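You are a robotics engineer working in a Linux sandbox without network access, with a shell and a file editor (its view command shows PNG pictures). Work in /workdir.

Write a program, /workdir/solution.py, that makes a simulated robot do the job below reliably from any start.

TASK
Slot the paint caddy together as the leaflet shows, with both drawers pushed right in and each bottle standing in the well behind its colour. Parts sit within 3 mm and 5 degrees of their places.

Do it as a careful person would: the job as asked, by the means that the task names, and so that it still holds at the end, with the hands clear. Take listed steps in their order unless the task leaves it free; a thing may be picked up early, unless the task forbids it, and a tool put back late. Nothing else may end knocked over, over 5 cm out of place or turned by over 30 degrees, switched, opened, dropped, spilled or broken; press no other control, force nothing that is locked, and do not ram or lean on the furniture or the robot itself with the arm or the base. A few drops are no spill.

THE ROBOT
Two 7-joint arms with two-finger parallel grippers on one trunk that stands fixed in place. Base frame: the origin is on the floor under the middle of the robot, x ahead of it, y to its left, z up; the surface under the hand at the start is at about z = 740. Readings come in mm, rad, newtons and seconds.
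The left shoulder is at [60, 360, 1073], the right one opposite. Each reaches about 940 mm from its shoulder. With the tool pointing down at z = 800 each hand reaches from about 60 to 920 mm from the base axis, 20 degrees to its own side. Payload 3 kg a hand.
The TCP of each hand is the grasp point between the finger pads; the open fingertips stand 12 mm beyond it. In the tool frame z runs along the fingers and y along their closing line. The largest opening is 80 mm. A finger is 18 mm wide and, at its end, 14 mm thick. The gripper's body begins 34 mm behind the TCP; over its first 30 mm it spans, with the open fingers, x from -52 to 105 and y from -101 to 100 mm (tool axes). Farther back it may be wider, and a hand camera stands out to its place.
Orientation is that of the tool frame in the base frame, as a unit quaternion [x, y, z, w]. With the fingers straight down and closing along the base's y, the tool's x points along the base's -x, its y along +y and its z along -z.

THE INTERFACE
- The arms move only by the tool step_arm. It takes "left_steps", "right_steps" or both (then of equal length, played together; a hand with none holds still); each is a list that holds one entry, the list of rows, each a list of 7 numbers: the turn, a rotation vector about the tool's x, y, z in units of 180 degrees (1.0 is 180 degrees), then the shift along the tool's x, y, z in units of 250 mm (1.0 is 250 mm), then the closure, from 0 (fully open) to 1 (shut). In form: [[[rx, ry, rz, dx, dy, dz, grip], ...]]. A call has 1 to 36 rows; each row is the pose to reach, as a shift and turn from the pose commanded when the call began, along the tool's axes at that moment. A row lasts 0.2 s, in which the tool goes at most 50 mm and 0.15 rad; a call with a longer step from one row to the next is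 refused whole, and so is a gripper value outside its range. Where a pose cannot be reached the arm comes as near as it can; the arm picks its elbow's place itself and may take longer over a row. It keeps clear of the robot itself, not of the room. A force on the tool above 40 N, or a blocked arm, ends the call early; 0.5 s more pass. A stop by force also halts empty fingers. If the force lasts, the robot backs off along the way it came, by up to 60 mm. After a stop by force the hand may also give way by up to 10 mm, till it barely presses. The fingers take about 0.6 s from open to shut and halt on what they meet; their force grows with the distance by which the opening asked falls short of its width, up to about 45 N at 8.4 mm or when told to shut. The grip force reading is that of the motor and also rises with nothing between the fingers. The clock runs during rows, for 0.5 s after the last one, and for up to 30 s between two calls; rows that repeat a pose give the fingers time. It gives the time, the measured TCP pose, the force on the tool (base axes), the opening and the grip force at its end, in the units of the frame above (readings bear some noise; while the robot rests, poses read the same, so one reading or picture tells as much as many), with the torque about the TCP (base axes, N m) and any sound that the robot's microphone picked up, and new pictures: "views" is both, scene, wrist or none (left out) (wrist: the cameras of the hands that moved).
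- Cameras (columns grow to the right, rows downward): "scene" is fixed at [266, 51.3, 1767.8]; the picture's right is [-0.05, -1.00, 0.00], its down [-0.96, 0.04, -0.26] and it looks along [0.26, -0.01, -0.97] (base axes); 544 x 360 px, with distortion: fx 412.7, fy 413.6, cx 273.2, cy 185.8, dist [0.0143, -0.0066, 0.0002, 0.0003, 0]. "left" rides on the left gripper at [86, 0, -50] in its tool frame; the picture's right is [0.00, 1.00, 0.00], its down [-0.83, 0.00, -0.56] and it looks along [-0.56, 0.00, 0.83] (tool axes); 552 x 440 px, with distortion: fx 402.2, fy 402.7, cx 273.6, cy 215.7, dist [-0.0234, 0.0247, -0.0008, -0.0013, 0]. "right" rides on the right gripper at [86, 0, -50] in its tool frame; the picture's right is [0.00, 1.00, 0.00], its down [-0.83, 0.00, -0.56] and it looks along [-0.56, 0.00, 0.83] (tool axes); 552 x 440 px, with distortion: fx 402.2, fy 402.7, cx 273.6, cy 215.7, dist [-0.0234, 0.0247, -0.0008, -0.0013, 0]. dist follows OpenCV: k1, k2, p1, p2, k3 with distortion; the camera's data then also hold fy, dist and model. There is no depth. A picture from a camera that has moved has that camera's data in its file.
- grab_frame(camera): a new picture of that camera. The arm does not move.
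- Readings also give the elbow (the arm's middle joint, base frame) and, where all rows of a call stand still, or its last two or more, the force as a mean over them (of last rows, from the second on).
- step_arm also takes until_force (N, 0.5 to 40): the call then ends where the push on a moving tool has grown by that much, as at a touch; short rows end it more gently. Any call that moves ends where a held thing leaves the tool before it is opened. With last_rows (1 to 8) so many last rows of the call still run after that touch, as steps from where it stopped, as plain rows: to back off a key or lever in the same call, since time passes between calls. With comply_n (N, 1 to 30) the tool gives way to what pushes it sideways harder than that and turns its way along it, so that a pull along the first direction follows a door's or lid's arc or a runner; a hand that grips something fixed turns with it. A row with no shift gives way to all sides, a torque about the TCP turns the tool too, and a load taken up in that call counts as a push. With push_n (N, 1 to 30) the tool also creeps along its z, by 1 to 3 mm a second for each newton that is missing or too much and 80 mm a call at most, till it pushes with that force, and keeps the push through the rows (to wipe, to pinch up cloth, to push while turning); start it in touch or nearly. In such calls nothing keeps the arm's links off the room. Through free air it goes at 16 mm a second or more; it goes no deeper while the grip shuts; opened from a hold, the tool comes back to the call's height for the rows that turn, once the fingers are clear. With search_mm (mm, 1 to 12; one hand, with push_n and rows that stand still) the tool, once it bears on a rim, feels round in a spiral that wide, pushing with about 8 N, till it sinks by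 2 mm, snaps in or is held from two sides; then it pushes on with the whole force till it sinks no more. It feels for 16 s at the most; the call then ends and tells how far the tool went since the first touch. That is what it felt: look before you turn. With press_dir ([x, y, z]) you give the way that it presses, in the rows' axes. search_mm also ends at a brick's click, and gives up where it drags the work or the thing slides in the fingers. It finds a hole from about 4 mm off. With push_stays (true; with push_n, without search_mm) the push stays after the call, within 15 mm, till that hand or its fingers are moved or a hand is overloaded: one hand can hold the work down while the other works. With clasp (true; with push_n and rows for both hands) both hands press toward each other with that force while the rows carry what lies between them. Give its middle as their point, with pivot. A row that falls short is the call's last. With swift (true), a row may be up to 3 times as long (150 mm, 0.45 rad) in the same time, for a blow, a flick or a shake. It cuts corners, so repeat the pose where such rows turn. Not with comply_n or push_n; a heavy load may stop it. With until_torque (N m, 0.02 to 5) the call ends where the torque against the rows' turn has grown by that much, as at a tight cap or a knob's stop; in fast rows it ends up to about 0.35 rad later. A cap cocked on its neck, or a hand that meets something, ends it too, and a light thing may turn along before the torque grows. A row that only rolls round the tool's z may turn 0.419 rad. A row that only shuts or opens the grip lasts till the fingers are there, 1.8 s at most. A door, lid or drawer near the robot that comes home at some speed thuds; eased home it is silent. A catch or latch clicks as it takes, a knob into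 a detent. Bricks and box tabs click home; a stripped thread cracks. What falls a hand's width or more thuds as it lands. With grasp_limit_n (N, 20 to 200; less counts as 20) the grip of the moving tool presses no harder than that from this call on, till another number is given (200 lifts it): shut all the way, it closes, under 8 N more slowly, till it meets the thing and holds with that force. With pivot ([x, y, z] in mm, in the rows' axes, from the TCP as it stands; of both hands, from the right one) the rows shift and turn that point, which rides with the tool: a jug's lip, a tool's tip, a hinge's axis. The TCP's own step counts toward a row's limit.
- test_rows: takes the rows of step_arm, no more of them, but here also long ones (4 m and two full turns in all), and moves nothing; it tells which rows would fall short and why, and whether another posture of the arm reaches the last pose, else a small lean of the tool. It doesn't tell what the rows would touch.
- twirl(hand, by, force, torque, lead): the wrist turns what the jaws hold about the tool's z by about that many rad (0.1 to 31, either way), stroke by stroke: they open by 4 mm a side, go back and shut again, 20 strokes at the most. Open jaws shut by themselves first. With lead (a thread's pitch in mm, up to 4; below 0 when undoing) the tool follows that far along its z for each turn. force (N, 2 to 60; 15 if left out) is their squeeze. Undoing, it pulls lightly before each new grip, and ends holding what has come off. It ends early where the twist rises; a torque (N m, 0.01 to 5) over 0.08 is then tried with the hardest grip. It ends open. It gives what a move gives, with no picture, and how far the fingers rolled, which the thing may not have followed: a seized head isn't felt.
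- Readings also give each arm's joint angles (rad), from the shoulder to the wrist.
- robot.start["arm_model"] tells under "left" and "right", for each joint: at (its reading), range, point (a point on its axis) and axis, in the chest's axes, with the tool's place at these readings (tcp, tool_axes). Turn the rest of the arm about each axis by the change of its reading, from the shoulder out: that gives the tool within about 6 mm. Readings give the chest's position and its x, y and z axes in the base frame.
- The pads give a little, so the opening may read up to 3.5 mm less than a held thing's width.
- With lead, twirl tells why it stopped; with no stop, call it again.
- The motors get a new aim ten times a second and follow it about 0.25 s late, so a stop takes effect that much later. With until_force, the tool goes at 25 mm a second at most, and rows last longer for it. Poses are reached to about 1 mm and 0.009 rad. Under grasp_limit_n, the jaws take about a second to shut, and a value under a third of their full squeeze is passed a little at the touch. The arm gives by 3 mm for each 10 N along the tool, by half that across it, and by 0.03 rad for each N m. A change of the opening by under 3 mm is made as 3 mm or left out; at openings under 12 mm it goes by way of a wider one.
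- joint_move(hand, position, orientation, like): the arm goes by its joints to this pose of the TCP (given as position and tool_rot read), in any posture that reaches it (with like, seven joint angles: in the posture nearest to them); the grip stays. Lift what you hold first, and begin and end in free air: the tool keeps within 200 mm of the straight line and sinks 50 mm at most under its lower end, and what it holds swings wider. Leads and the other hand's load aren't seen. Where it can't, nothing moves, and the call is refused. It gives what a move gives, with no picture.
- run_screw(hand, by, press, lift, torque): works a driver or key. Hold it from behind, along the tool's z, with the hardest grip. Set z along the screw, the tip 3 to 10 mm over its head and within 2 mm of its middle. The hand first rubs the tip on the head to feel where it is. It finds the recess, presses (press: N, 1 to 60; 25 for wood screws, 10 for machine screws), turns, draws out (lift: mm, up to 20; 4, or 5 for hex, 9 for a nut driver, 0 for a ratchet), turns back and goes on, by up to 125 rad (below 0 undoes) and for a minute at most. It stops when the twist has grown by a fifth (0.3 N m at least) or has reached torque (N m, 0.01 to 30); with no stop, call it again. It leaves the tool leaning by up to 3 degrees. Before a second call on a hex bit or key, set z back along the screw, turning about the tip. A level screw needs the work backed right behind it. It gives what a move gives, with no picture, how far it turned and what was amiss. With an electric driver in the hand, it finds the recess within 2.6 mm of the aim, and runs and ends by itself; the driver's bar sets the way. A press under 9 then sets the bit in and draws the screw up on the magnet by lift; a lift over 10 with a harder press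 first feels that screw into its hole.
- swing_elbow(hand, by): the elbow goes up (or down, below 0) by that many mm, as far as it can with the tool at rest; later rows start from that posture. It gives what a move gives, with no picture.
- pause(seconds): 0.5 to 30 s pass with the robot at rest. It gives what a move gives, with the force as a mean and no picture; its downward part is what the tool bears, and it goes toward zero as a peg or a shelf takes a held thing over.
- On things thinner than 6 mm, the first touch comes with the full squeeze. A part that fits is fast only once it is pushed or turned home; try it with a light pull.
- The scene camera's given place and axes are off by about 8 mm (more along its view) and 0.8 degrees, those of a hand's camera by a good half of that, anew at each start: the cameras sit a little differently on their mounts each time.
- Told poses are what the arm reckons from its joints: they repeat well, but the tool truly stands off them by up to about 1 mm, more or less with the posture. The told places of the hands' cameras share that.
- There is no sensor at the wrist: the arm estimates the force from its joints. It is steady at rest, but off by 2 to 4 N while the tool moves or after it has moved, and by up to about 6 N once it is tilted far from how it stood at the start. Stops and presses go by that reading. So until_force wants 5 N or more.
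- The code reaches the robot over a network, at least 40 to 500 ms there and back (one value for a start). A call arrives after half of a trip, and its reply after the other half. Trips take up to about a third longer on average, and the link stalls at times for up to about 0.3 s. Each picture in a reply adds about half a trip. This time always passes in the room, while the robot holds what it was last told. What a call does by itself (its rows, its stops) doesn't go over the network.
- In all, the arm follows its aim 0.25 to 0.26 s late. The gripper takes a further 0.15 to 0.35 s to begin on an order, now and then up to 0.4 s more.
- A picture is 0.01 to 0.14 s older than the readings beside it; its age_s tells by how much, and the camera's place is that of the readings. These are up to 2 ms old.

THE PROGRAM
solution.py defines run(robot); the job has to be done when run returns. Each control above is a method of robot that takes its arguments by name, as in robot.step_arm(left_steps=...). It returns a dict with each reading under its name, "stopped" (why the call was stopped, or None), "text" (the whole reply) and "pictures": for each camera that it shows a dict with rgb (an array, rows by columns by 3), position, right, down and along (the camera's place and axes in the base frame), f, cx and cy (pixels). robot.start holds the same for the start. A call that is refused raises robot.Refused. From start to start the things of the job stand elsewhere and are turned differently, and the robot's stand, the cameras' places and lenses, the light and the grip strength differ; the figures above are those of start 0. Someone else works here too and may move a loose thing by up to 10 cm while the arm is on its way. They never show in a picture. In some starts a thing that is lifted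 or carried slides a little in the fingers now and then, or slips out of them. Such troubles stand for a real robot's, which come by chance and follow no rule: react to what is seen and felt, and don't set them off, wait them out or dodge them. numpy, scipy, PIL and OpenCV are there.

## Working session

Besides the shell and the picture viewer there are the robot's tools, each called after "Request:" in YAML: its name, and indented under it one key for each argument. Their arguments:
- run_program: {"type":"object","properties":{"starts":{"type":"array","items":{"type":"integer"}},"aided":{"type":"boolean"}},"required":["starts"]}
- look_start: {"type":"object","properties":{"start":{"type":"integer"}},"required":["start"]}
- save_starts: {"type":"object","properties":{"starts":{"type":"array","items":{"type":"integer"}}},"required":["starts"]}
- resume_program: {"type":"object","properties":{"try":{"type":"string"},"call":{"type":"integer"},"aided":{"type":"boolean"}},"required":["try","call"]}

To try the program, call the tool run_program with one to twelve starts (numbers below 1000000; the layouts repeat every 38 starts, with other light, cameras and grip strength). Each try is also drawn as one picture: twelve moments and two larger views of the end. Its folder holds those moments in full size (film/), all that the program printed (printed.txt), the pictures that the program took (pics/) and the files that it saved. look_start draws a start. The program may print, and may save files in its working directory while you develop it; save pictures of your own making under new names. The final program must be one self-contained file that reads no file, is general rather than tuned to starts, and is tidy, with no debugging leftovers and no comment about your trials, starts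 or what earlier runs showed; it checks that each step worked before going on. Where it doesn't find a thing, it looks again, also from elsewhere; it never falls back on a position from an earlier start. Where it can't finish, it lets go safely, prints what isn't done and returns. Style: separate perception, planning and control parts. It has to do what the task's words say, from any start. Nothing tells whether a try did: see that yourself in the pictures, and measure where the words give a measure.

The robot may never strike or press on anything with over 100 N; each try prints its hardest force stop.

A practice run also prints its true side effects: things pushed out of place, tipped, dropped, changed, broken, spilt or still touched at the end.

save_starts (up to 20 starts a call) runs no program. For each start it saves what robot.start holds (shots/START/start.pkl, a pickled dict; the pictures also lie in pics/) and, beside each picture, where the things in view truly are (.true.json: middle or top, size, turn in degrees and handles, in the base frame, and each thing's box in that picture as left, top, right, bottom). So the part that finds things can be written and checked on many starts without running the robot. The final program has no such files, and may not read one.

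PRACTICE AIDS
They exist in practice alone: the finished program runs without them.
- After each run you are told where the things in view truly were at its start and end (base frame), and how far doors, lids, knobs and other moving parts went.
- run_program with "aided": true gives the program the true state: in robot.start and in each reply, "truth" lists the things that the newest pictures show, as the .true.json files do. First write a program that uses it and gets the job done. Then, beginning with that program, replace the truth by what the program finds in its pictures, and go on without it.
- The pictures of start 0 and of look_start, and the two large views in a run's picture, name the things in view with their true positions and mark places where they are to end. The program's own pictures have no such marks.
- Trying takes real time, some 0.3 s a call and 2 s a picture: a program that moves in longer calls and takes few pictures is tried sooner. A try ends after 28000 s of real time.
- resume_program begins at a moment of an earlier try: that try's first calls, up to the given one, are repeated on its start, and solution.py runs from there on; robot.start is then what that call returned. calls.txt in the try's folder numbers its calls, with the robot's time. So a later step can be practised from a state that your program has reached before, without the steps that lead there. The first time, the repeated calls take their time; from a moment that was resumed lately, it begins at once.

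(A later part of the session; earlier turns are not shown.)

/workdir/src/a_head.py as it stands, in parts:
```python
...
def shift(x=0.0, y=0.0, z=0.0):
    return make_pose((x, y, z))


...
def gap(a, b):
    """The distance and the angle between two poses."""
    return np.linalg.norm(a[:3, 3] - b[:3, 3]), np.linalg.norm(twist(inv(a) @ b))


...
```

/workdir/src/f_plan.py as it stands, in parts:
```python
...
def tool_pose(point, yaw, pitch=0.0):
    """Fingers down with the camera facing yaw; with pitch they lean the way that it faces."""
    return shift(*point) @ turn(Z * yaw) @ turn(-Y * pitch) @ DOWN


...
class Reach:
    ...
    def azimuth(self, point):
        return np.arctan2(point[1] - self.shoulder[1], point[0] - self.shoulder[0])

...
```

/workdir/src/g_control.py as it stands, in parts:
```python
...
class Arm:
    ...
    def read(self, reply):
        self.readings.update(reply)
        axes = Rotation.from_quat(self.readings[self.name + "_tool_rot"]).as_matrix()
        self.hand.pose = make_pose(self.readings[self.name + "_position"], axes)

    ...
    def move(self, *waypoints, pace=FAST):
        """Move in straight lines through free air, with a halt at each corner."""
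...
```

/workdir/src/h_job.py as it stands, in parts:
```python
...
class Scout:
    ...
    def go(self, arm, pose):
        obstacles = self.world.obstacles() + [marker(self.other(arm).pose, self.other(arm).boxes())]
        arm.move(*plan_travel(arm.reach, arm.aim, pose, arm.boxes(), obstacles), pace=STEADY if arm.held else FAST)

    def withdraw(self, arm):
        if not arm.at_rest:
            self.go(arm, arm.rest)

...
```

```bash
cd /workdir && ls; ls dev; cat dev/build.py; cat dev/hooks.py 2>/dev/null
```

```text
dev
pics
runs
shots
solution.py
src
start0
tmp
build.py
cases.py
drops.py
e1.py
e10.py
e11.py
e12.py
e13.py
e14.py
e15.py
e16.py
e2.py
e3.py
e4.py
e5.py
e6.py
e7.py
e8.py
e9.py
fake.py
held.py
hooks.py
lg.sh
lib0.py
ov.py
sb.sh
sum.py
tools.py
# build.py [run call [extra.py]] : dev build, optionally resuming
import sys,glob,pickle,base64,zlib
src=''.join(open(f).read() for f in sorted(glob.glob('/workdir/src/*.py'))); hooks=open('/workdir/dev/hooks.py').read()
a=[x for x in sys.argv[1:] if not x.endswith('.py')]; extra=''.join(open(x).read() for x in sys.argv[1:] if x.endswith('.py'))
if a:
    rec=pickle.load(open(glob.glob(f'/workdir/runs/{a[0]}*')[0]+'/rec.pkl','rb')); n=int(a[1]); enc=lambda o:base64.b64encode(zlib.compress(pickle.dumps(o)))
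    st=rec['states'].get(n) or [v[13] for v in rec['views'] if v[2]==n][0]
    hooks=hooks.replace('RESUME = None',f'RESUME = ({n},{enc(st)},{enc(rec["static"])})')
open('/workdir/solution.py','w').write(src+hooks+extra)


# ---- dev hooks ----
import pickle, sys, time, traceback, base64, zlib
np.set_printoptions(precision=2, suppress=True, linewidth=200)
RESUME = None
_LOG = open('log.txt', 'w'); _N = [0]; _T = [0.0]; _VIEWS = []; _JOB = [None]; _TRUTH = []
def log(*a):
    _LOG.write(f'{_N[0]:4d} {_T[0]:6.1f} ' + ' '.join(map(str, a)) + '\n'); _LOG.flush()
def chain():
    f = sys._getframe(2); out = []
    while f and f.f_code.co_name != 'run':
        n = f.f_code.co_name
        if not n.startswith('_') and n not in ('<lambda>', 'follow', '<listcomp>', '<genexpr>'): out.append(n)
        f = f.f_back
    return '>'.join(out[::-1][-4:])
class _Proxy:
    def __init__(s, r): s.r = r; s.start = r.start; s.Refused = r.Refused
    def __getattr__(s, name):
        f = getattr(s.r, name)
        def _call(**k):
            rep = f(**k); _N[0] += 1; _T[0] = rep.get('t', _T[0])
            h = k.get('camera') or k.get('hand') or ('left' if 'left_steps' in k else 'right')
            if h == 'scene': h = 'left'
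            if name != 'grab_frame':
                rows = len(k[h + '_steps'][0]) if h + '_steps' in k else name
                snd = [v for kk, v in rep.items() if 'sound' in kk and v]
                log(h[0], chain(), rows, np.round(rep[h + '_position'], 1).tolist(), 'F', np.round(rep[h + '_contact_force']).astype(int).tolist(), 'w', rep[h + '_grip_width'], (rep['stopped'] or '')[:40], *snd, 'J', np.round(rep[h + '_joint angles'], 1).tolist())
            extra = [l for l in rep['text'].splitlines() if not l.startswith(('t:', 'left_', 'right_', 'chest', 'truth', 'picture')) and 'force on the tool changed' not in l and 'joints allow' not in l]
            if name != 'grab_frame' and extra: log('TEXT', ' | '.join(extra)[:400], rep[h + '_joint angles'])
            if 'truth' in rep: _TRUTH.append((_N[0], rep['truth']))
            return rep
        return _call
def _snap(w): return [(k, t.pose.copy()) for k, t in enumerate(w.parts) if t in w.scene()]
_look0 = Arm.look
def _look(a):
    v = _look0(a)
    _VIEWS.append([a.name, f'{_N[0]} {chain()}', _N[0], v.told, v.tool, v.opening, v.focal, v.centre, v.distortion, a.mount.error.copy(), a.mount.cast, _snap(_JOB[0].world), None, _state(_JOB[0])])
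    return v
Arm.look = _look
_jl0 = Job.look
def _jl(s, arm, *a, **k):
    before = {t: t.pose for t in s.world.scene()}; loc = arm.held.local if arm.held else None; c0 = time.process_time()
    out = _jl0(s, arm, *a, **k); _VIEWS[-1][12] = _snap(s.world)
    msg = [f'{t.name}:{gap(before[t], t.pose)[0]:.1f}/{np.degrees(gap(before[t], t.pose)[1]):.1f}' if t in before else f'{t.name}:FOUND{t.pose[:2, 3].round()}' for t in out[1]]
    if arm.held and loc is not None:
        d = inv(arm.pose) @ arm.held.pose @ inv(loc); msg.append(f'HELD {arm.held.name} d={arm.held.local[:3, 3] - loc[:3, 3]} r={np.degrees(twist(d))} sup={np.round(family_support(out[0], arm.held, s.world.scene()), 2)}')
    log(arm.name[0], 'LOOK', chain(), *msg, 'missing ' + str([t.name for t in s.world.missing]) if s.world.missing else '', f'cpu{time.process_time() - c0:.1f}')
    return out
Job.look = _jl
_tr0 = World.track
def _tr(w, view, thing, prior, *a, **k):
    p0 = thing.pose; out = _tr0(w, view, thing, prior, *a, **k)
    if sys._getframe(1).f_code.co_name == 'is_seated':
        d = inv(p0) @ thing.pose; log('CONFIRM', thing.name, out, d[:3, 3], np.degrees(twist(d)), np.round(family_support(view, thing, w.scene()), 2))
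    return out
World.track = _tr
_sf0 = World.search_fallen
def _sf(w, views, thing, centre):
    _sf0(w, views, thing, centre); log('SPACE', thing.name, 'MISSING' if thing in w.missing else 'fallen' if thing.fallen else thing.parent and thing.parent.name, thing.pose[:3, 3], 'tilt', np.degrees(np.arccos(np.clip(thing.pose[2, 2],-1,1))).round())
World.search_fallen = _sf
_pk0 = Job.pick
def _pk(s, thing, plan):
    log('PICK', thing.name, '%.1f' % plan.cost, *[f'{L.arm.name[0]} w{L.grasp.width} lean {np.degrees(np.arccos(np.clip(-(L.source @ L.grasp.pose)[2, 2],-1,1))):.0f}>{np.degrees(np.arccos(np.clip(-(L.goal @ L.grasp.pose)[2, 2],-1,1))):.0f} tcp {L.grasp.pose[:3, 3].round()}' for L in plan.legs()]); return _pk0(s, thing, plan)
Job.pick = _pk
_df0 = drawer_front
def drawer_front(*a):
    out = _df0(*a); log('FRONT', out); return out
_sb0 = Setback.__init__
def _sb(s, *a):
    log('SETBACK', chain(), *a); Exception.__init__(s, *a)
Setback.__init__ = _sb
def _state(j):
    w = j.world; hands = [a.hand for a in j.arms]; allp = w.parts + hands
    idx = lambda t: None if t is None else allp.index(t)
    return dict(parts=[(idx(t.parent), t.local.copy(), [idx(c) for c in t.children]) for t in allp], fallen=[t.fallen for t in allp], missing=[idx(t) for t in w.missing], bare=np.packbits(w.bare), votes=w.dot_votes.copy(),
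        leaf=(w.leaflet.pose, w.leaflet.shape.boxes[0][:, 0]), arms=[(a.mount.error.copy(), a.mount.cast, a.aim, a.asked_opening, a.grasp and vars(a.grasp)) for a in j.arms],
        site=w.site, taken=j.taken_from, once=set(j.once_done))
def _restore(j, st):
    w = j.world; allp = w.parts + [a.hand for a in j.arms]
    for t, (p, loc, ch) in zip(allp, st['parts']):
        t.parent = None if p is None else allp[p]; t.children = [allp[c] for c in ch]
        if t in w.parts: t.local = loc
    w.missing = [allp[k] for k in st['missing']]; w.bare = np.unpackbits(st['bare'])[:w.bare.size].reshape(w.bare.shape).astype(bool); w.dot_votes = st['votes']
    w.leaflet.pose = st['leaf'][0]; w.leaflet.shape = leaflet_shape(tuple(st['leaf'][1]))
    for a, (e, c, aim, op, g) in zip(j.arms, st['arms']): a.mount.error, a.mount.cast, a.aim, a.asked_opening, a.grasp = e, c, aim, op, g and Grasp(**g)
    w.site = st.get('site', st['kept'][0] if st.get('kept') else None); j.taken_from = st['taken'] if 'once' in st else None; j.once_done = st.get('once', {'survey of the table', 'placing of the holder'})
    for t, f in zip(allp, st.get('fallen', [])): t.fallen = f
_STATES = {}
def _mark(name):
    f0 = getattr(Job, name)
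    def _f(s, *a, **k):
        _STATES[_N[0]] = _state(s); log('=====', name); return f0(s, *a, **k)
    setattr(Job, name, _f)
for _name in ('fit_part', 'site_base', 'fit_drawer', 'recover', 'inspect', 'bring_holder_near', 'make_room', 'park', 'push'):
    if hasattr(Job, _name): _mark(_name)
_gb0 = Job.get_bearings
def _gb(s):
    if RESUME: return
    _gb0(s)
    for a in s.arms: log('MOUNT', a.name, a.mount.error[:3], np.degrees(a.mount.error[3:]))
    for t in s.world.standing(): log('AT', t.name, t.pose[:3, 3], np.degrees(yaw_of(t.pose)).round(1))
    log('LEAF', s.world.leaflet.pose[:2, 3], s.world.leaflet.shape.boxes[0][:, 0])
Job.get_bearings = _gb
def run(robot):
    p = _Proxy(robot)
    if RESUME: p.start = {**pickle.loads(zlib.decompress(base64.b64decode(RESUME[2]))), **{k: v for k, v in robot.start.items() if k != 'pictures'}}; Arm.view_of0 = Arm.view_of; Arm.view_of = lambda s, r: Arm.view_of0(s, r) if 'pictures' in r else None
    job = _JOB[0] = Job(p)
    if RESUME: _N[0] = RESUME[0]; _restore(job, pickle.loads(zlib.decompress(base64.b64decode(RESUME[1]))))
    try:
        if 'TEST' in globals(): TEST(job)
        else: job.run()
    except Exception:
        log(traceback.format_exc()); print(traceback.format_exc()[-600:])
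    finally:
        for t in job.world.scene(): log('END', t.name, t.parent and t.parent.name, t.pose[:3, 3], np.degrees(yaw_of(t.pose)).round(1))
        pickle.dump(dict(views=_VIEWS, states=_STATES, truth=_TRUTH, static={k: p.start[k] for k in ('arm_model', 'chest position', 'chest axes')}), open('rec.pkl', 'wb'))
```

```bash
cd /workdir && ls runs | tr '\n' ' '; cat dev/lg.sh dev/sb.sh; for r in runs/02[0-4]*; do echo $r; ls $r | tr '\n' ' '; echo; done
```

```text
003_start1 004_start0 005_start0 006_start0 007_start0 008_start0 009_start0 009_start6 009_start9 010_start6 011_start0 012_start0 013_start0 014_start0 015_start0 016_start0 017_start1 017_start2 017_start3 017_start4 018_start0 018_start10 018_start5 018_start7 018_start8 019_start11 019_start12 019_start13 019_start14 019_start15 019_start16 019_start17 019_start18 020_start1 020_start3 020_start4 021_start11 021_start12 021_start13 021_start15 021_start16 021_start2 021_start4 021_start6 022_start16 022_start17 022_start18 022_start19 022_start20 022_start21 022_start22 022_start23 023_start18 024_start18 #!/bin/bash
# lg.sh run [regex] : short log
grep -E "${2:-LOOK|CONFIRM|SETBACK|====|feel|FRONT|Error}" /workdir/runs/$1*/log.txt | sed -E 's/fit_short_panel>|fit_part>|fetch>|fit_drawer>|fit_bottle>| cpu0\.[0-9]|panel //g; s/stopped in row ([0-9]+).*/STOP\1/; s/  +/ /g' | cut -c1-${3:-200}
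#!/bin/bash
# sb.sh run before [max] : lines before each setback
grep -v "= push" /workdir/runs/$1*/log.txt | grep -m ${3:-9} -B$2 SETBACK | sed -E 's/fit_short_panel>|fit_part>|fetch>|fit_drawer>|fit_bottle>|attempt>| cpu0\.[0-9]|panel //g; s/  +/ /g' | cut -c1-${4:-190}
runs/020_start1
calls.txt film film.png log.txt pics printed.txt rec.pkl solution.py 
runs/020_start3
calls.txt film film.png log.txt pics printed.txt rec.pkl solution.py 
runs/020_start4
calls.txt film film.png log.txt pics printed.txt rec.pkl solution.py 
runs/021_start11
calls.txt film film.png log.txt pics printed.txt rec.pkl solution.py 
runs/021_start12
calls.txt film film.png log.txt pics printed.txt rec.pkl solution.py 
runs/021_start13
calls.txt film film.png log.txt pics printed.txt rec.pkl solution.py 
runs/021_start15
calls.txt film film.png log.txt pics printed.txt rec.pkl solution.py 
runs/021_start16
calls.txt film film.png log.txt pics printed.txt rec.pkl solution.py 
runs/021_start2
calls.txt film film.png log.txt pics printed.txt rec.pkl solution.py 
runs/021_start4
calls.txt film film.png log.txt pics printed.txt rec.pkl solution.py 
runs/021_start6
calls.txt film film.png log.txt pics printed.txt rec.pkl solution.py 
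runs/022_start16
calls.txt film film.png log.txt pics printed.txt rec.pkl solution.py 
runs/022_start17
calls.txt film film.png log.txt pics printed.txt rec.pkl solution.py 
runs/022_start18
calls.txt film film.png log.txt pics printed.txt rec.pkl solution.py 
runs/022_start19
calls.txt film film.png log.txt pics printed.txt rec.pkl solution.py 
runs/022_start20
calls.txt film film.png log.txt pics printed.txt rec.pkl solution.py 
runs/022_start21
calls.txt film film.png log.txt pics printed.txt rec.pkl solution.py 
runs/022_start22
calls.txt film film.png log.txt pics printed.txt rec.pkl solution.py 
runs/022_start23
calls.txt film film.png log.txt pics printed.txt rec.pkl solution.py 
runs/023_start18
calls.txt film film.png log.txt pics printed.txt rec.pkl solution.py 
runs/024_start18
calls.txt film film.png log.txt pics printed.txt rec.pkl solution.py 
```

```bash
cd /workdir && grep -E " r .* J " runs/024_start18/log.txt | sed -E 's/^ *([0-9]+) +[0-9.]+ r ([^ ]*) [0-9]+ (\[[^]]*\]).* J /\1 \2 \3 /' | awk '{print}' | sed -E 's/[a-z_]+>[a-z_]+>([a-z_]+>[a-z_]+)/\1/' | awk 'NR%3==0' | cut -c1-130 | head -70; python - <<'E'
import pickle,glob
rec=pickle.load(open('/workdir/runs/024_start18/rec.pkl','rb'))
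import json
m=rec['static']['arm_model']
for k in m:
    print(k, m[k])
E
```

```text
6 go>move [690.2, -51.0, 1065.6] [0.4, 0.7, 0.1, 1.0, 0.0, 1.7, 0.5]
26 go>move [631.4, -39.1, 954.0] [0.3, 0.8, 0.4, 1.2, -0.2, 1.6, 0.1]
33 go>move [400.3, -480.7, 1079.8] [-0.6, -0.6, 0.2, 2.6, 0.1, 1.1, -0.4]
54 grip>move [622.0, -46.6, 841.6] [0.0, 0.7, 0.5, 1.8, -0.5, 0.8, -0.7]
58 attempt>site_base>slide [617.5, -19.7, 792.6] [0.4, 0.7, 0.1, 1.8, -0.1, 0.7, 0.9]
62 go>move [398.4, -479.7, 1079.9] [-0.1, -0.6, -0.2, 2.6, -0.2, 1.1, -0.2]
117 grip>move [788.4, -319.6, 841.8] [0.1, 0.8, -0.0, 1.4, 0.0, 0.9, -3.1]
121 pick>move [788.4, -320.0, 773.6] [0.1, 1.0, -0.0, 1.4, 0.0, 0.8, -3.2]
125 line_up>move [612.3, -37.6, 832.5] [0.8, 0.6, -0.3, 1.9, 0.3, 0.7, -1.0]
129 lift>move [612.6, -37.7, 856.3] [0.8, 0.6, -0.3, 1.9, 0.3, 0.7, -1.0]
134 grip>move [610.6, -194.2, 843.9] [0.9, 0.6, -0.7, 2.1, 0.9, 0.8, 1.0]
138 pick>move [609.7, -194.2, 788.4] [0.8, 0.7, -0.6, 2.0, 1.0, 0.8, 0.9]
141 go>move [553.2, 30.1, 903.0] [0.9, 0.4, -0.2, 2.0, -0.2, 0.6, -2.0]
146 enter_drawer>feel [549.0, 31.1, 793.6] [0.9, 0.6, -0.2, 2.0, -0.2, 0.4, -2.0]
150 enter_drawer>move [566.4, 26.2, 793.4] [0.9, 0.7, -0.2, 2.0, -0.2, 0.4, -2.0]
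153 go>move [539.8, 32.7, 894.8] [1.2, 0.4, -0.5, 2.1, -0.6, 0.4, -1.6]
157 push_home>feel [582.8, 22.9, 776.9] [1.1, 0.8, -0.4, 2.0, -0.5, 0.2, -1.6]
160 view_point>set_opening [540.2, 33.2, 859.8] [1.2, 0.5, -0.5, 2.1, -0.6, 0.4, -1.6]
164 go>move [591.1, -268.7, 857.3] [0.9, 0.4, -0.7, 2.2, 0.5, 0.6, -0.5]
169 close_on>set_opening [591.5, -268.7, 780.9] [0.8, 0.6, -0.5, 2.2, 0.6, 0.5, -0.6]
172 go>move [574.9, -299.9, 886.8] [0.7, 0.3, -0.6, 2.3, 0.2, 0.6, -1.6]
176 let_go>set_opening [575.3, -299.6, 781.0] [0.6, 0.5, -0.4, 2.3, 0.5, 0.4, -1.8]
181 grip>move [576.1, -320.7, 843.7] [0.9, 0.5, -0.9, 2.3, 1.0, 0.8, 0.9]
185 pick>move [575.0, -320.5, 788.0] [0.8, 0.6, -0.7, 2.2, 1.1, 0.7, 0.8]
188 go>move [541.2, -32.0, 903.3] [1.0, 0.3, -0.4, 2.2, -0.2, 0.5, -2.1]
193 enter_drawer>feel [537.0, -31.4, 793.7] [1.0, 0.6, -0.3, 2.2, -0.1, 0.3, -2.0]
197 enter_drawer>move [556.0, -35.8, 794.1] [0.9, 0.6, -0.3, 2.2, -0.2, 0.3, -2.1]
200 go>move [525.7, -28.9, 894.8] [1.3, 0.4, -0.7, 2.3, -0.6, 0.3, -1.7]
204 push_home>feel [569.2, -39.4, 777.1] [1.1, 0.7, -0.6, 2.1, -0.5, 0.1, -1.6]
207 view_point>set_opening [525.5, -28.9, 859.8] [1.3, 0.4, -0.7, 2.3, -0.6, 0.2, -1.6]
211 go>move [743.8, -92.3, 857.2] [0.5, 0.8, -0.2, 1.4, 0.2, 0.9, -2.6]
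216 close_on>set_opening [743.5, -93.0, 789.4] [0.5, 1.0, -0.2, 1.4, 0.2, 0.9, -2.6]
219 go>move [617.0, -58.9, 893.9] [1.3, 0.7, -0.9, 1.9, 0.7, 0.9, 0.7]
224 slot_in>feel [613.2, -57.9, 858.0] [1.3, 0.8, -0.8, 1.9, 0.7, 0.9, 0.8]
229 go>move [399.9, -480.8, 1079.1] [2.1, 0.7, -2.5, 2.6, 0.4, 1.2, -0.7]
250 grip>feel [801.2, -72.5, 791.8] [2.9, -1.5, -1.9, 1.2, -1.5, 1.1, -2.5]
254 lift>move [801.9, -73.3, 902.4] [2.8, -1.3, -1.8, 1.2, -1.4, 1.2, -2.5]
257 lift>move [709.6, -28.6, 956.6] [2.9, -1.4, -1.6, 1.3, -1.5, 1.7, -1.2]
261 set_down>feel [599.8, -275.9, 791.7] [2.1, -1.4, -1.8, 1.9, -1.3, 1.5, 0.9]
265 go>move [598.8, -275.5, 857.3] [2.0, -1.4, -1.7, 2.1, -1.4, 1.4, 0.9]
270 close_on>set_opening [599.9, -275.5, 789.0] [2.0, -1.4, -1.8, 2.1, -1.6, 1.3, 0.9]
273 go>move [630.4, 17.1, 950.4] [2.8, -1.4, -1.6, 1.5, -1.4, 1.6, -0.1]
278 let_go>set_opening [630.7, 16.7, 858.3] [2.8, -1.4, -1.7, 1.6, -1.4, 1.5, -0.1]
282 go>move [542.7, -0.9, 921.5] [2.6, -1.3, -1.6, 2.0, -1.4, 1.4, 1.6]
left {'at': [0.10088, 0.13073, 0.04294, 2.01446, -0.00628, 0.99746, 0.14626], 'range': [[-2.86234, 2.86234], [-1.72788, 1.72788], [-2.86234, 2.86234], [0.10472, 3.03687], [-2.86234, 2.86234], [-0.57596, 3.12414], [-3.64774, 2.07694]], 'point': [[60.0, 360.0, 0.0], [60.0, 360.0, 0.0], [101.0, 355.9, 313.3], [181.9, 344.1, 302.6], [545.3, 290.9, 163.3], [545.3, 290.9, 163.3], [632.2, 278.0, 56.2]], 'axis': [[0.0, 0.0, -1.0], [0.1007, 0.9949, 0.0], [-0.1296, 0.0131, -0.9915], [0.1428, 0.9897, -0.0056], [-0.8306, 0.1229, 0.5431], [0.1462, 0.9893, -0.0003], [0.0008, 0.0002, 1.0]], 'slides': [False, False, False, False, False, False, False], 'tcp': [632.2, 278.0, -43.8], 'tool_axes': [[-1.0, 0.0005, 0.0008], [0.0005, 1.0, -0.0002], [-0.0008, -0.0002, -1.0]]}
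right {'at': [0.09495, 0.00768, 0.04398, 2.28743, -0.00087, 0.84509, 0.13893], 'range': [[-2.86234, 2.86234], [-1.72788, 1.72788], [-2.86234, 2.86234], [0.10472, 3.03687], [-2.86234, 2.86234], [-0.57596, 3.12414], [-3.64774, 2.07694]], 'point': [[60.0, -360.0, 0.0], [60.0, -360.0, 0.0], [62.4, -359.8, 316.0], [144.1, -348.4, 315.4], [483.1, -300.9, 122.7], [483.1, -300.9, 122.7], [570.4, -288.7, 15.8]], 'axis': [[0.0, 0.0, 1.0], [-0.0948, 0.9955, 0.0], [0.0077, 0.0007, 1.0], [-0.1383, 0.9904, 0.0003], [0.7417, 0.1038, -0.6627], [-0.1389, 0.9903, -0.0003], [0.0015, -0.0001, -1.0]], 'slides': [False, False, False, False, False, False, False], 'tcp': [570.5, -288.7, -84.2], 'tool_axes': [[-1.0, -0.0005, -0.0015], [-0.0005, 1.0, -0.0001], [0.0015, -0.0001, -1.0]]}
```

```bash
cd /workdir && grep "=====" runs/024_start18/log.txt | tr '\n' ';'; cat tmp/x1.py; grep -n "TEXT" runs/024_start18/log.txt | head -5 | cut -c1-400
```

```text
  31   61.1 ===== bring_holder_near;  31   61.1 ===== push;  31   61.1 ===== fit_part;  31   61.1 ===== push;  49   96.5 ===== site_base;  49   96.5 ===== push;  61  122.5 ===== make_room;  61  122.5 ===== fit_part;  61  122.5 ===== push;  78  155.0 ===== fit_part;  78  155.0 ===== push;  96  185.0 ===== fit_part;  96  185.0 ===== push; 112  211.4 ===== fit_part; 112  211.4 ===== push; 130  247.9 ===== fit_drawer; 130  247.9 ===== push; 151  294.8 ===== push; 162  319.4 ===== fit_drawer; 162  319.4 ===== push; 162  319.4 ===== park; 178  348.1 ===== push; 198  393.7 ===== push; 209  418.2 ===== fit_part; 209  418.2 ===== push; 227  453.6 ===== fit_part; 227  453.6 ===== push; 245  487.6 ===== fit_part; 245  487.6 ===== push; 255  513.0 ===== recover; 256  514.0 ===== recover; 264  530.2 ===== push; 264  530.2 ===== fit_part; 264  530.2 ===== push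; 280  557.1 ===== inspect; 283  562.8 ===== recover;
def TEST(job):
    job.attempt('x', partial(job.fit_bottle, job.world.bottles[0])) or job.attempt('r', job.recover)
302: 255  513.0 TEXT right hand out of reach, approached as far as the arm can: row 15 (row 15: joint 1 at its end (1 is at the shoulder); short by 8.0 mm and 0.07 rad) [2.857, -1.405, -1.597, 1.326, -1.532, 1.641, -1.215]
306: 256  514.0 TEXT right hand out of reach, approached as far as the arm can: row 1 (row 1: joint 1 at its end (1 is at the shoulder); short by 11.0 mm and 0.0 rad) [2.855, -1.389, -1.583, 1.318, -1.515, 1.651, -1.227]
```

```bash
cd /workdir && cat > tmp/x2.py <<'E'

def TEST(job):
    arm = job.arms[0]; r = arm.robot
    def show(tag, rep):
        arm.read(rep); print(tag, rep.get('t'), np.round(rep['right_joint angles'], 2), rep['right_position'], rep['right_elbow'], np.round(gap(arm.aim, arm.pose), 3), rep['stopped'], [l for l in rep['text'].splitlines() if not l.startswith(('t:', 'left_', 'right_', 'chest', 'truth', 'picture'))])
    show('start', r.pause(seconds=0.5))
    show('swing', r.swing_elbow(hand='right', by=200))
    show('swing2', r.swing_elbow(hand='right', by=200))
    arm.move(shift(z=5) @ arm.aim); show('moved', r.pause(seconds=0.5))
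    job.withdraw(arm); show('rest', r.pause(seconds=0.5))
    show('swing', r.swing_elbow(hand='right', by=200))
    q = Rotation.from_matrix(arm.rest[:3, :3]).as_quat()
    show('jm', r.joint_move(hand='right', position=arm.rest[:3, 3].tolist(), orientation=q.tolist(), like=[-0.3, -0.6, 0, 2.6, 0, 1.1, -0.3]))
    job.go(arm, tool_pose((700, -100, 900), 0.0)); show('out', r.pause(seconds=0.5))
    show('swing', r.swing_elbow(hand='right', by=200))
    show('swingdown', r.swing_elbow(hand='right', by=-60))
    q = Rotation.from_matrix(arm.aim[:3, :3]).as_quat(); j = list(arm.readings['right_joint angles']); j[0] = float(arm.reach.azimuth(arm.aim[:3, 3])); j[2] = j[4] = 0
    show('jm', r.joint_move(hand='right', position=arm.aim[:3, 3].tolist(), orientation=q.tolist(), like=j))
E
python dev/build.py 024_start18 209 tmp/x2.py
```

```text
(no output)
```

Request:
resume_program:
  try: "024_start18"
  call: 209
  aided: true

```text
start 18: the program ran to its end; ended at 444 s after 14 calls; force stops 0; side effects: none; picture: runs/025_start18/film.png
truly, at the start (base frame, mm): slotted caddy base middle [622.0, -44.0, 748.0], turned -3.0 degrees; short upright panel middle [605.0, 221.0, 778.0], turned -99.0 degrees; short upright panel middle [647.0, 214.0, 778.0], turned -99.0 degrees; short upright panel middle [688.0, 207.0, 778.0], turned -99.0 degrees; long back panel middle [730.0, 201.0, 778.0], turned -99.0 degrees; caddy top middle [770.0, -317.0, 751.0], turned 2.0 degrees; small caddy drawer middle [605.0, -175.0, 761.0], turned 11.0 degrees; small caddy drawer middle [591.0, -270.0, 761.0], turned -70.0 degrees; sealed red wash middle [801.0, -73.0, 779.0], turned -77.0 degrees; sealed green wash middle [816.0, 54.0, 779.0], turned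 13.0 degrees; sealed blue wash middle [743.0, -93.0, 779.0], turned -95.0 degrees; panel holder middle [667.0, 211.0, 748.0], turned -99.0 degrees; pink mould half middle [630.0, 460.0, 749.0], turned -97.0 degrees; clamp bar middle [730.0, 425.0, 745.0], turned -87.0 degrees; sealed casting stone tub middle [1000.0, 305.0, 813.0], turned -98.0 degrees; figurine middle [615.0, -655.0, 753.0], turned -75.0 degrees
truly, at the end (base frame, mm): slotted caddy base middle [624.0, -22.0, 748.0], turned -104.0 degrees; short upright panel middle [621.0, -21.0, 778.0], turned 166.0 degrees; short upright panel middle [636.0, 43.0, 778.0], turned -14.0 degrees; short upright panel middle [605.0, -85.0, 778.0], turned -13.0 degrees; long back panel middle [657.0, -30.0, 778.0], turned -104.0 degrees; caddy top middle [625.0, -22.0, 812.0], turned -104.0 degrees; sealed red wash middle [801.0, -73.0, 779.0], turned -77.0 degrees; sealed green wash middle [816.0, 54.0, 779.0], turned 13.0 degrees; sealed blue wash middle [743.0, -93.0, 779.0], turned -95.0 degrees; paint caddy leaflet middle [979.0, -30.0, 873.0], turned -90.0 degrees; panel holder middle [667.0, 211.0, 748.0], turned -99.0 degrees; pink mould half middle [630.0, 460.0, 749.0], turned -97.0 degrees
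start 419.9 [ 1.56  0.53 -0.95  2.04  0.52  0.78  0.58] [540.9, 1.0, 922.8] [130.0, -159.1, 1321.0] [0.51 0.  ] None []
swing 421.8 [ 0.84  0.33 -0.19  2.06 -0.01  0.7   0.93] [541.0, 0.9, 922.9] [190.9, -238.0, 1346.0] [0.64 0.  ] None ['right hand out of reach, approached as far as the arm can: row 1']
swing2 422.9 [ 0.84  0.33 -0.19  2.06 -0.01  0.7   0.93] [540.9, 0.9, 922.6] [190.9, -238.0, 1346.0] [0.43 0.  ] None ['right hand out of reach, approached as far as the arm can: row 1']
moved 425.4 [ 0.84  0.32 -0.19  2.06 -0.01  0.71  0.93] [540.9, 0.9, 927.7] [189.0, -238.8, 1348.0] [0.4 0. ] None []
rest 430.8 [ 0.34 -0.72 -0.61  2.6  -0.41  1.2   0.02] [401.2, -480.2, 1080.5] [-73.1, -457.8, 1355.0] [1.11 0.01] None []
swing 432.4 [-0.14 -0.6  -0.18  2.61 -0.11  1.12 -0.24] [401.4, -479.9, 1080.4] [-53.0, -358.9, 1380.0] [1.26 0.01] None ['right hand out of reach, approached as far as the arm can: row 1']
jm 433.8 [-0.32 -0.59 -0.02  2.62 -0.01  1.12 -0.33] [400.6, -479.9, 1080.0] [-43.0, -327.9, 1381.0] [0.43 0.01] None []
out 438.6 [ 0.14  0.64  0.29  1.62 -0.22  0.91  0.52] [699.9, -99.5, 899.2] [306.9, -300.1, 1278.1] [0.67 0.01] None []
swing 439.8 [ 0.14  0.64  0.29  1.62 -0.22  0.91  0.52] [699.8, -99.5, 899.2] [306.9, -300.1, 1278.1] [0.69 0.01] None ['right hand out of reach, approached as far as the arm can: row 1']
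swingdown 441.7 [-0.39  0.97  1.05  1.57 -0.91  1.15  0.86] [700.2, -100.1, 899.1] [350.1, -404.0, 1217.0] [0.77 0.01] None []
jm 444.1 [ 0.13  0.65  0.3   1.61 -0.23  0.92  0.52] [701.0, -99.7, 900.1] [308.0, -301.9, 1276.9] [1.12 0.  ] None []
```

```bash
cd /workdir && dev/lg.sh 022_start22 "PICK|SETBACK|HELD back|====|CONFIRM" 210 | grep -v "= push" | sed -n 12,50p; cat src/b_parts.py | sed -n 1,237p | grep -n "class Thing" 
```

```text
 100 169.1 ===== fit_part
 100 169.1 PICK short 0.9 l w6 lean 0>0 tcp [ 0. 0. 14.]
 118 193.1 CONFIRM short True [ 0.48 -0.08 0.17] [ 0.14 0.12 -0.15] [ 1. 34.]
 118 193.1 ===== fit_part
 118 193.1 PICK back 0.7 l w6 lean 0>0 tcp [-26. 0. 14.]
 128 209.4 l LOOK slot_in>hover>expect top:1.7/0.3 base:0.3/0.1 drawer:0.5/0.2 red bottle:0.3/0.0 HELD back d=[ 0.59 0.11 -1.75] r=[ 0.2 -0.73 0.06] sup=[ 0.88 49. ] 
 131 213.6 l LOOK attempt>slot_in>line_up base:0.6/0.3 HELD back d=[ 0.33 0.01 -6.24] r=[ 0.23 -14.15 -0.16] sup=[ 0.92 53. ] 
 132 216.1 SETBACK slot_in>line_up>move the left hand did not get where it was sent
 132 216.1 ===== recover
 133 217.7 SETBACK attempt>recover>lift>move the left hand did not get where it was sent
 133 217.7 ===== recover
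 136 221.7 l LOOK put_down>slot_in>hover>expect holder:0.8/0.4 base:0.7/0.3 HELD back d=[ 2.71 -0.05 0.56] r=[-0.04 0.61 0.33] sup=[ 0.76 74. ] 
 136 221.7 SETBACK put_away>put_down>slot_in>hover the way to the place of the back is not free
 136 221.7 ===== recover
 138 223.2 l LOOK put_down>slot_in>hover>expect holder:0.3/0.0 base:0.1/0.1 HELD back d=[-0.61 -0.17 -0.44] r=[-0.12 -0.87 0.16] sup=[ 0.73 74. ] 
 138 223.2 SETBACK put_away>put_down>slot_in>hover the way to the place of the back is not free
 138 223.2 ===== recover
 141 225.8 l LOOK put_down>slot_in>hover>expect holder:0.3/0.0 base:0.2/0.0 HELD back d=[-0.54 -0.06 -0.21] r=[-0.17 -0.93 0.18] sup=[ 0.72 74. ] 
 141 225.8 SETBACK put_away>put_down>slot_in>hover the way to the place of the back is not free
 141 225.8 ===== recover
 144 228.3 l LOOK put_down>slot_in>hover>expect holder:0.4/0.0 base:0.3/0.1 HELD back d=[-0.44 -0.09 -0.52] r=[-0.13 -0.67 0.08] sup=[ 0.74 74. ] 
 144 228.3 SETBACK put_away>put_down>slot_in>hover the way to the place of the back is not free
 144 228.3 ===== recover
 147 230.8 l LOOK put_down>slot_in>hover>expect holder:0.2/0.0 base:0.2/0.0 HELD back d=[-0.47 -0.11 -0.24] r=[-0.12 -0.76 0.04] sup=[ 0.76 80. ] 
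 147 230.8 SETBACK put_away>put_down>slot_in>hover the way to the place of the back is not free
 147 230.8 ===== recover
 150 233.3 l LOOK put_down>slot_in>hover>expect holder:0.2/0.0 base:0.2/0.0 HELD back d=[0.55 0.04 0.29] r=[-0.02 0.76 0.08] sup=[ 0.8 74. ] 
 150 233.3 SETBACK put_away>put_down>slot_in>hover the way to the place of the back is not free
 150 233.3 ===== recover
 152 234.8 l LOOK put_down>slot_in>hover>expect holder:0.3/0.0 base:0.3/0.1 HELD back d=[0.47 0. 0.54] r=[-0.02 0.71 0.03] sup=[ 0.77 74. ] 
 152 234.8 SETBACK put_away>put_down>slot_in>hover the way to the place of the back is not free
 154 236.3 l LOOK wind_up>attempt>set_down holder:0.2/0.0 base:0.3/0.0 HELD back d=[-0.63 -0.05 -0.43] r=[-0.07 -0.75 -0.02] sup=[ 0.68 75. ] 
200:class Thing:
```

```bash
cd /workdir && sed -n '/^class Shape/,/^def /p' src/b_parts.py | head -60; sed -n '/^class Thing/,$p' src/b_parts.py; grep -n "^[A-Z_, ]* = " src/b_parts.py | cut -c1-170
```

```text
class Shape:
    """A rigid part: boxes that fill it, and sample points along its square edges.

    Each sample has the normals and widths of its two faces, and a sign: 1 on a ridge, -1 in a fold.
    """

    def __init__(self, kind, boxes):
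        self.kind = kind
        self.boxes = self.hiding = np.array(boxes)
        self.corners = self.landmarks = corners(self.boxes)
        self.symmetry = spins(1)
        self.samples = np.zeros((0, 12))

    def mismatch(self, a, b):
        """How far the part at one pose stands out from the part at another."""
        return np.linalg.norm(carry(a, self.landmarks)[:, None] - carry(b, self.landmarks), axis=2).min(1).max()

    def filling(self):
        """Points spread through the part."""
        return np.array([point for low, high in self.boxes for point in itertools.product(*(
            np.linspace(a + 3, b - 3, int((b - a) / 14) + 2) if b - a > 9 else [(a + b) / 2] for a, b in zip(low, high)))])

    def girdle(self):
        """Points that lie closely round the part, where it is widest."""
        low, high = self.corners.min(0), self.corners.max(0)
        ring = np.array([(a, b) for a, b in itertools.product(np.linspace(-1, 1, 7), repeat=2) if max(abs(a), abs(b)) == 1])
        return np.insert(ring, (high - low).argmin(), 0, axis=1) * ((high - low) / 2 + 6) + (low + high) / 2

    def add_edge(self, start, end, normals, widths, sign=1):
        length = np.linalg.norm(end - start)
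        count = max(1, round(length / (3 if length > 10 else 1.5)))
        for share in (np.arange(count) + 0.75) / (count + 0.5):
            row = np.r_[start + share * (end - start), normals[0], normals[1], widths, sign]
            self.samples = np.vstack([self.samples, row])

    def add_rim(self, outline, level, wall, facing=1, sign=1, axes=np.eye(3)):
        """Edges round a flat face; the outline runs anticlockwise round material, clockwise round a hole."""
        points = np.c_[outline, np.full(len(outline), level)] @ axes
        for start, end in zip(points, np.roll(points, -1, 0)):
            outward = unit(np.cross(end - start, np.cross(axes[0], axes[1])))
            self.add_edge(start, end, (facing * axes[2], outward), (20, wall), sign)

    def add_prism(self, outline, low, high, on_face=False, axes=np.eye(3)):
        """Edges of an extruded outline, which may stand on another face of the part."""
        self.add_rim(outline, high, high - low, axes=axes)
        self.add_rim(outline, low, high - low, *((1, -1) if on_face else (-1, 1)), axes=axes)
        points = np.c_[outline, np.zeros(len(outline))] @ axes
        normal = np.cross(axes[0], axes[1])
        for before, point, after in zip(np.roll(points, 1, 0), points, np.roll(points, -1, 0)):
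            sides = np.array([point - before, after - point])
            self.add_edge(point + low * axes[2], point + high * axes[2], unit(np.cross(sides, normal)),
                          np.linalg.norm(sides, axis=1), np.sign(np.cross(*sides) @ normal))

    def edges(self, eye, up):
        """The edges that face the eye: points, tangents, and for the rim of a lit face the way into it."""
        points, normals = self.samples[:, :3], self.samples[:, 3:9].reshape(-1, 2, 3)
        widths, ridge = self.samples[:, 9:11], self.samples[:, 11] > 0
        distance = np.linalg.norm(eye - points, axis=1, keepdims=True)
        facing = np.einsum("nkj,nj->nk", normals, (eye - points) / distance)
        tangents = np.cross(normals[:, 0], normals[:, 1])
class Thing:
    """One part in the room. A part that is seated in another one moves with it."""

    def __init__(self, name, shape, pose=np.eye(4), colour=None):
        self.name, self.shape, self.colour = name, shape, colour
        self.parent, self.children = None, []
        self.local, self.fallen = pose, False

    @property
    def pose(self):
        return self.local if self.parent is None else self.parent.pose @ self.local

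    @pose.setter
    def pose(self, pose):
        self.local = pose if self.parent is None else inv(self.parent.pose) @ pose

    @property
    def upright(self):
        return self.pose[2, 2] > 0.97

    def seat(self, parent, local):
        self.unseat()
        self.parent, self.local, self.fallen = parent, local, False
        parent.children.append(self)

    def unseat(self):
        if self.parent is not None:
            self.local = self.pose
            self.parent.children.remove(self)
            self.parent = None

    def family(self):
        return [self] + [t for child in self.children for t in child.family()]

    def root(self):
        return self if self.parent is None else self.parent.root()


86:    PROFILE = np.array([(12, 3), (12, 46), (8, 54), (8.8, 54), (8.8, 64), (5, 67), (3.5, 78)], float)
117:BASE_HEIGHT, PANEL_HEIGHT, PLATE, BLOCK, TAB = 16.0, 44.0, 8.0, 22.0, 8.0
118:PANEL_LEVEL, TOP_LEVEL = BASE_HEIGHT + PANEL_HEIGHT / 2, BASE_HEIGHT + PANEL_HEIGHT
119:SLOT_X, SLOT_Y, BACK_SLOT_Y = (-66.0, 0.0, 66.0), -4.0, 33.0
120:WELL_X, WELL_Y, DOT_Y = (-38.0, 0.0, 38.0), -4.0, -32.5
121:DRAWER_X, DRAWER_Y = (-33.0, 33.0), -3.0
122:HOLDER_Y = (-63.0, -21.0, 21.0, 63.0)
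182:LEAFLET_LEAN = rad(25)
183:BASE = slotted_board("base", [box(150, 86, (0, BASE_HEIGHT))], BASE_HEIGHT, SLOT_X)
184:TOP, DRAWER, HOLDER, BOTTLE = top_shape(), drawer_shape(), holder_shape(), Bottle()
185:SHORT_PANEL, BACK_PANEL = panel_shape("panel", 66, 30), panel_shape("panel", 138, 80)
186:CADDY = Shape("caddy", [box(150, 86, (0, TOP_LEVEL + PLATE)), box(114, (WELL_Y - 18, WELL_Y + 18), (TOP_LEVEL, 146))])
189:PLACES = {
```

```bash
cd /workdir && sed -n 140,199p src/b_parts.py; dev/lg.sh 022_start20 "PICK|SETBACK|hand_over|====|SPACE" 200 | grep -v "= push" | sed -n 8,75p
```

```text
        shape.add_rim(circle(6.4, x, DOT_Y, 12)[::-1], PLATE, 1)
    return shape


def panel_shape(kind, length, tab):
    """A panel about its middle: x along it, y through it, z from one bevelled tab to the other."""
    shape = Shape(kind, [box(length, 6, PANEL_HEIGHT), box(tab, 6, 60)])
    shape.hiding = shape.boxes - [[[0]], [[2]]] * np.array([-Z, Z])
    shape.symmetry = np.vstack([spins(2), spins(2) @ turn(X * np.pi)])
    side = [(tab / 2, -28), (tab / 2, -22), (length / 2, -22), (length / 2, 22), (tab / 2, 22), (tab / 2, 28)]
    shape.add_prism(np.vstack([side, -np.array(side)]), -3, 3, axes=np.array([X, Z, -Y]))
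    shape.samples = shape.samples[np.abs(shape.samples[:, 2]) < 27.9]
    for face, end in itertools.product((-Y, Y), (-Z, Z)):
        middle = 3 * face + 28 * end
        shape.add_edge(middle - tab / 2 * X, middle + tab / 2 * X, (0.8 * face + 0.6 * end, face), (20, 20))
    return shape


def drawer_shape():
    """An open box; its white, notched front is toward -y."""
    walls = [box((26 * s, 29 * s), 66, (0, 42)) for s in (-1, 1)] + [box(58, (30, 33), (0, 42))]
    shape = Shape("drawer", walls + [box(58, (-33, -30), (0, 42)), box(58, 66, (0, 3))])
    shape.add_prism(rectangle(58, 66), 0, 42)
    shape.add_rim(rectangle(52, 60)[::-1], 42, 39)
    x, y, z = shape.samples[:, :3].T
    shape.samples = shape.samples[~((np.abs(x) < 13) & (y < -29) & (z > 41))]
    return shape


def holder_shape():
    shape = Shape("holder", [box(150, 160, (0, BASE_HEIGHT))])
    shape.add_prism(rectangle(150, 160), 0, BASE_HEIGHT)
    for y, length in zip(HOLDER_Y, (30.5, 30.5, 30.5, 80.5)):
        shape.add_rim(rectangle(length, 6.5, 0, y)[::-1], BASE_HEIGHT, 8)
    return shape


def leaflet_shape(ends=(-450, 450)):
    """The leaflet as a leaning wall: z runs up it from its lower edge, and it is read from -y."""
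    return Shape("leaflet", [box(ends, (-6, 200), (0, 300))])


LEAFLET_LEAN = rad(25)
BASE = slotted_board("base", [box(150, 86, (0, BASE_HEIGHT))], BASE_HEIGHT, SLOT_X)
TOP, DRAWER, HOLDER, BOTTLE = top_shape(), drawer_shape(), holder_shape(), Bottle()
SHORT_PANEL, BACK_PANEL = panel_shape("panel", 66, 30), panel_shape("panel", 138, 80)
CADDY = Shape("caddy", [box(150, 86, (0, TOP_LEVEL + PLATE)), box(114, (WELL_Y - 18, WELL_Y + 18), (TOP_LEVEL, 146))])

# The places for each kind of part, in the frame of what carries it.
PLACES = {
    BASE: {SHORT_PANEL: [shift(x, SLOT_Y, PANEL_LEVEL) @ turn(Z * np.pi / 2) for x in SLOT_X],
           BACK_PANEL: [shift(0, BACK_SLOT_Y, PANEL_LEVEL)],
           TOP: [shift(z=TOP_LEVEL)],
           DRAWER: [shift(x, DRAWER_Y, BASE_HEIGHT) for x in DRAWER_X],
           BOTTLE: [shift(x, WELL_Y, TOP_LEVEL + PLATE) for x in WELL_X]},
    HOLDER: {SHORT_PANEL: [shift(0, y, PANEL_LEVEL) for y in HOLDER_Y[:3]],
             BACK_PANEL: [shift(0, HOLDER_Y[3], PANEL_LEVEL)]},
}


 64 109.8 PICK drawer 1.4 r w58 lean 0>0 tcp [ 0. 0. 40.]
 70 122.3 SETBACK clear_way>park>pick>grip the drawer has been moved
 70 122.3 ===== recover
 79 141.2 ===== site_base
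 91 170.9 ===== make_room
 91 170.9 ===== fit_part
 91 170.9 PICK short 0.8 l w6 lean 0>0 tcp [ 0. 0. 14.]
 109 201.5 ===== fit_part
 109 201.5 PICK short 2.1 l w6 lean 15>15 tcp [ 0. 0. 16.]
 125 227.4 ===== fit_part
 125 227.4 PICK back 1.0 l w6 lean 15>15 tcp [-26. 0. 16.]
 133 241.2 SETBACK pick>lift>move the back has slipped out of the fingers
 133 241.2 ===== recover
 141 256.3 SPACE green bottle fallen [814.77 241.91 752.08] tilt 89.0
 141 256.3 SPACE back fallen [799.26 184.37 754.01] tilt 86.0
 141 256.3 ===== park
 141 256.3 PICK back 6.1 l w44 lean 9>47 tcp [56. 10. 0.] r w6 lean 47>15 tcp [-42. 0. 16.]
 151 283.7 l hand_over>travel>go>move 14 [527.5, 25.8, 997.6] F [0, 0, -1] w 42.9 
 152 283.7 l LOOK take_stock>park>pick>hand_over HELD back d=[-0.58 0.06 -0.32] r=[-0.05 0.64 0.09] sup=[ 0.9 40. ] 
 153 290.1 r pick>hand_over>go>move 28 [612.4, -143.6, 1112.0] F [0, 0, -1] w 23.8 
 154 292.0 r park>pick>hand_over>move 6 [613.6, -59.3, 1033.9] F [1, -1, 1] w 23.8 
 155 295.0 r park>pick>hand_over>feel 12 [615.9, -36.0, 1009.9] F [0, 0, 2] w 23.8 STOP1
 156 297.3 r park>pick>hand_over>move 8 [615.6, -153.0, 1119.8] F [-2, 2, 1] w 23.8 
 157 303.5 r hand_over>withdraw>go>move 28 [399.9, -480.1, 1078.9] F [-1, 2, 2] w 23.8 
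 157 303.5 SETBACK take_stock>park>pick>hand_over the other hand did not get hold of the back panel
 157 303.5 ===== recover
 158 307.0 SETBACK set_down>travel>go>move the left hand did not get where it was sent
 158 307.0 ===== recover
 174 331.1 SPACE back fallen [799.88 185.74 753.39] tilt 93.0
 174 331.1 ===== park
 174 331.1 PICK back 6.1 l w44 lean 9>47 tcp [56. 10. 0.] r w6 lean 47>15 tcp [-42. 0. 16.]
 184 354.3 l hand_over>travel>go>move 14 [527.4, 26.3, 997.8] F [-2, 2, -1] w 42.9 
 185 354.3 l LOOK take_stock>park>pick>hand_over HELD back d=[-0.42 0.19 -0.14] r=[ 0.51 -0.09 -0.16] sup=[ 1. 40.] 
 186 360.8 r pick>hand_over>go>move 28 [613.6, -142.0, 1112.3] F [-1, 0, 2] w 23.8 
 187 362.6 r park>pick>hand_over>move 6 [613.1, -58.4, 1032.5] F [0, -1, 1] w 23.8 
 188 365.6 r park>pick>hand_over>feel 12 [612.8, -26.4, 1001.8] F [-1, -1, 0] w 23.8 
 189 367.1 r pick>hand_over>close_on>set_opening 2 [612.9, -26.4, 1001.9] F [-1, -1, 0] w 5.9 
 190 368.6 l park>pick>hand_over>set_opening 2 [527.5, 26.5, 997.4] F [-1, 0, -1] w 62.0 
 191 370.9 l park>pick>hand_over>move 8 [527.4, 143.4, 1107.5] F [0, 0, 0] w 62.0 
 192 373.5 l hand_over>withdraw>go>move 10 [400.6, 480.7, 1080.0] F [-1, 1, 0] w 62.0 
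 193 373.5 r LOOK take_stock>park>pick>hand_over HELD back d=[-0.73 -0.08 -0.77] r=[-0.17 -0.54 0.04] sup=[ 0.94 31. ] 
 218 440.0 SPACE green bottle fallen [799.72 253.37 752.75] tilt 91.0
 218 440.0 ===== park
 218 440.0 PICK green bottle 5.5 l w24 lean 16>45 tcp [ 8. 0. 10.] r w24 lean 45>15 tcp [ 0. 0. 51.]
 228 471.6 l hand_over>travel>go>move 36 [521.6, 33.7, 976.8] F [-1, 2, 0] w 23.0 
 229 473.1 l hand_over>travel>go>move 4 [499.2, 14.1, 983.9] F [-1, 0, -1] w 23.0 
 230 473.1 l LOOK take_stock>park>pick>hand_over HELD green bottle d=[0. 0. 0.] r=[-0. -0. -0.] sup=[ 0.2 10. ] 
 231 474.9 r park>pick>hand_over>set_opening 2 [398.8, -479.7, 1079.8] F [-2, 2, 3] w 47.6 
 232 479.1 r pick>hand_over>go>move 18 [499.2, -122.9, 1125.9] F [1, -1, 1] w 47.6 
 233 481.0 r park>pick>hand_over>move 6 [499.6, -43.2, 1043.5] F [0, 1, 2] w 47.6 
 234 484.0 r park>pick>hand_over>feel 12 [498.9, -10.6, 1011.7] F [-1, 0, 3] w 47.6 
 235 485.5 r pick>hand_over>close_on>set_opening 2 [499.3, -11.0, 1011.7] F [0, 0, 3] w 23.4 
 236 486.7 l park>pick>hand_over>set_opening 2 [499.0, 14.2, 984.0] F [0, 0, -2] w 42.1 
 237 488.9 l park>pick>hand_over>move 8 [499.2, 127.0, 1097.2] F [-1, 2, 0] w 42.1 
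 238 493.2 l hand_over>withdraw>go>move 18 [400.4, 480.0, 1080.0] F [-1, 0, 0] w 42.1 
 239 493.2 r LOOK take_stock>park>pick>hand_over HELD green bottle d=[ 0. -0. 0.] r=[ 0. 0. -0.] sup=[ 0.39 67. ] 
 240 498.1 SETBACK set_down>travel>go>move the right hand did not get where it was sent
 240 498.1 ===== recover
 241 499.2 SETBACK set_down>travel>go>move the right hand did not get where it was sent
 241 499.2 ===== recover
 242 500.1 SETBACK set_down>travel>go>move the right hand did not get where it was sent
 242 500.1 ===== recover
 243 501.2 SETBACK set_down>travel>go>move the right hand did not get where it was sent
 243 501.2 ===== recover
 244 502.2 SETBACK set_down>travel>go>move the right hand did not get where it was sent
 244 502.2 ===== recover
 245 503.1 SETBACK set_down>travel>go>move the right hand did not get where it was sent
 246 505.9 SETBACK set_down>travel>go>move the green bottle has slipped out of the fingers
```

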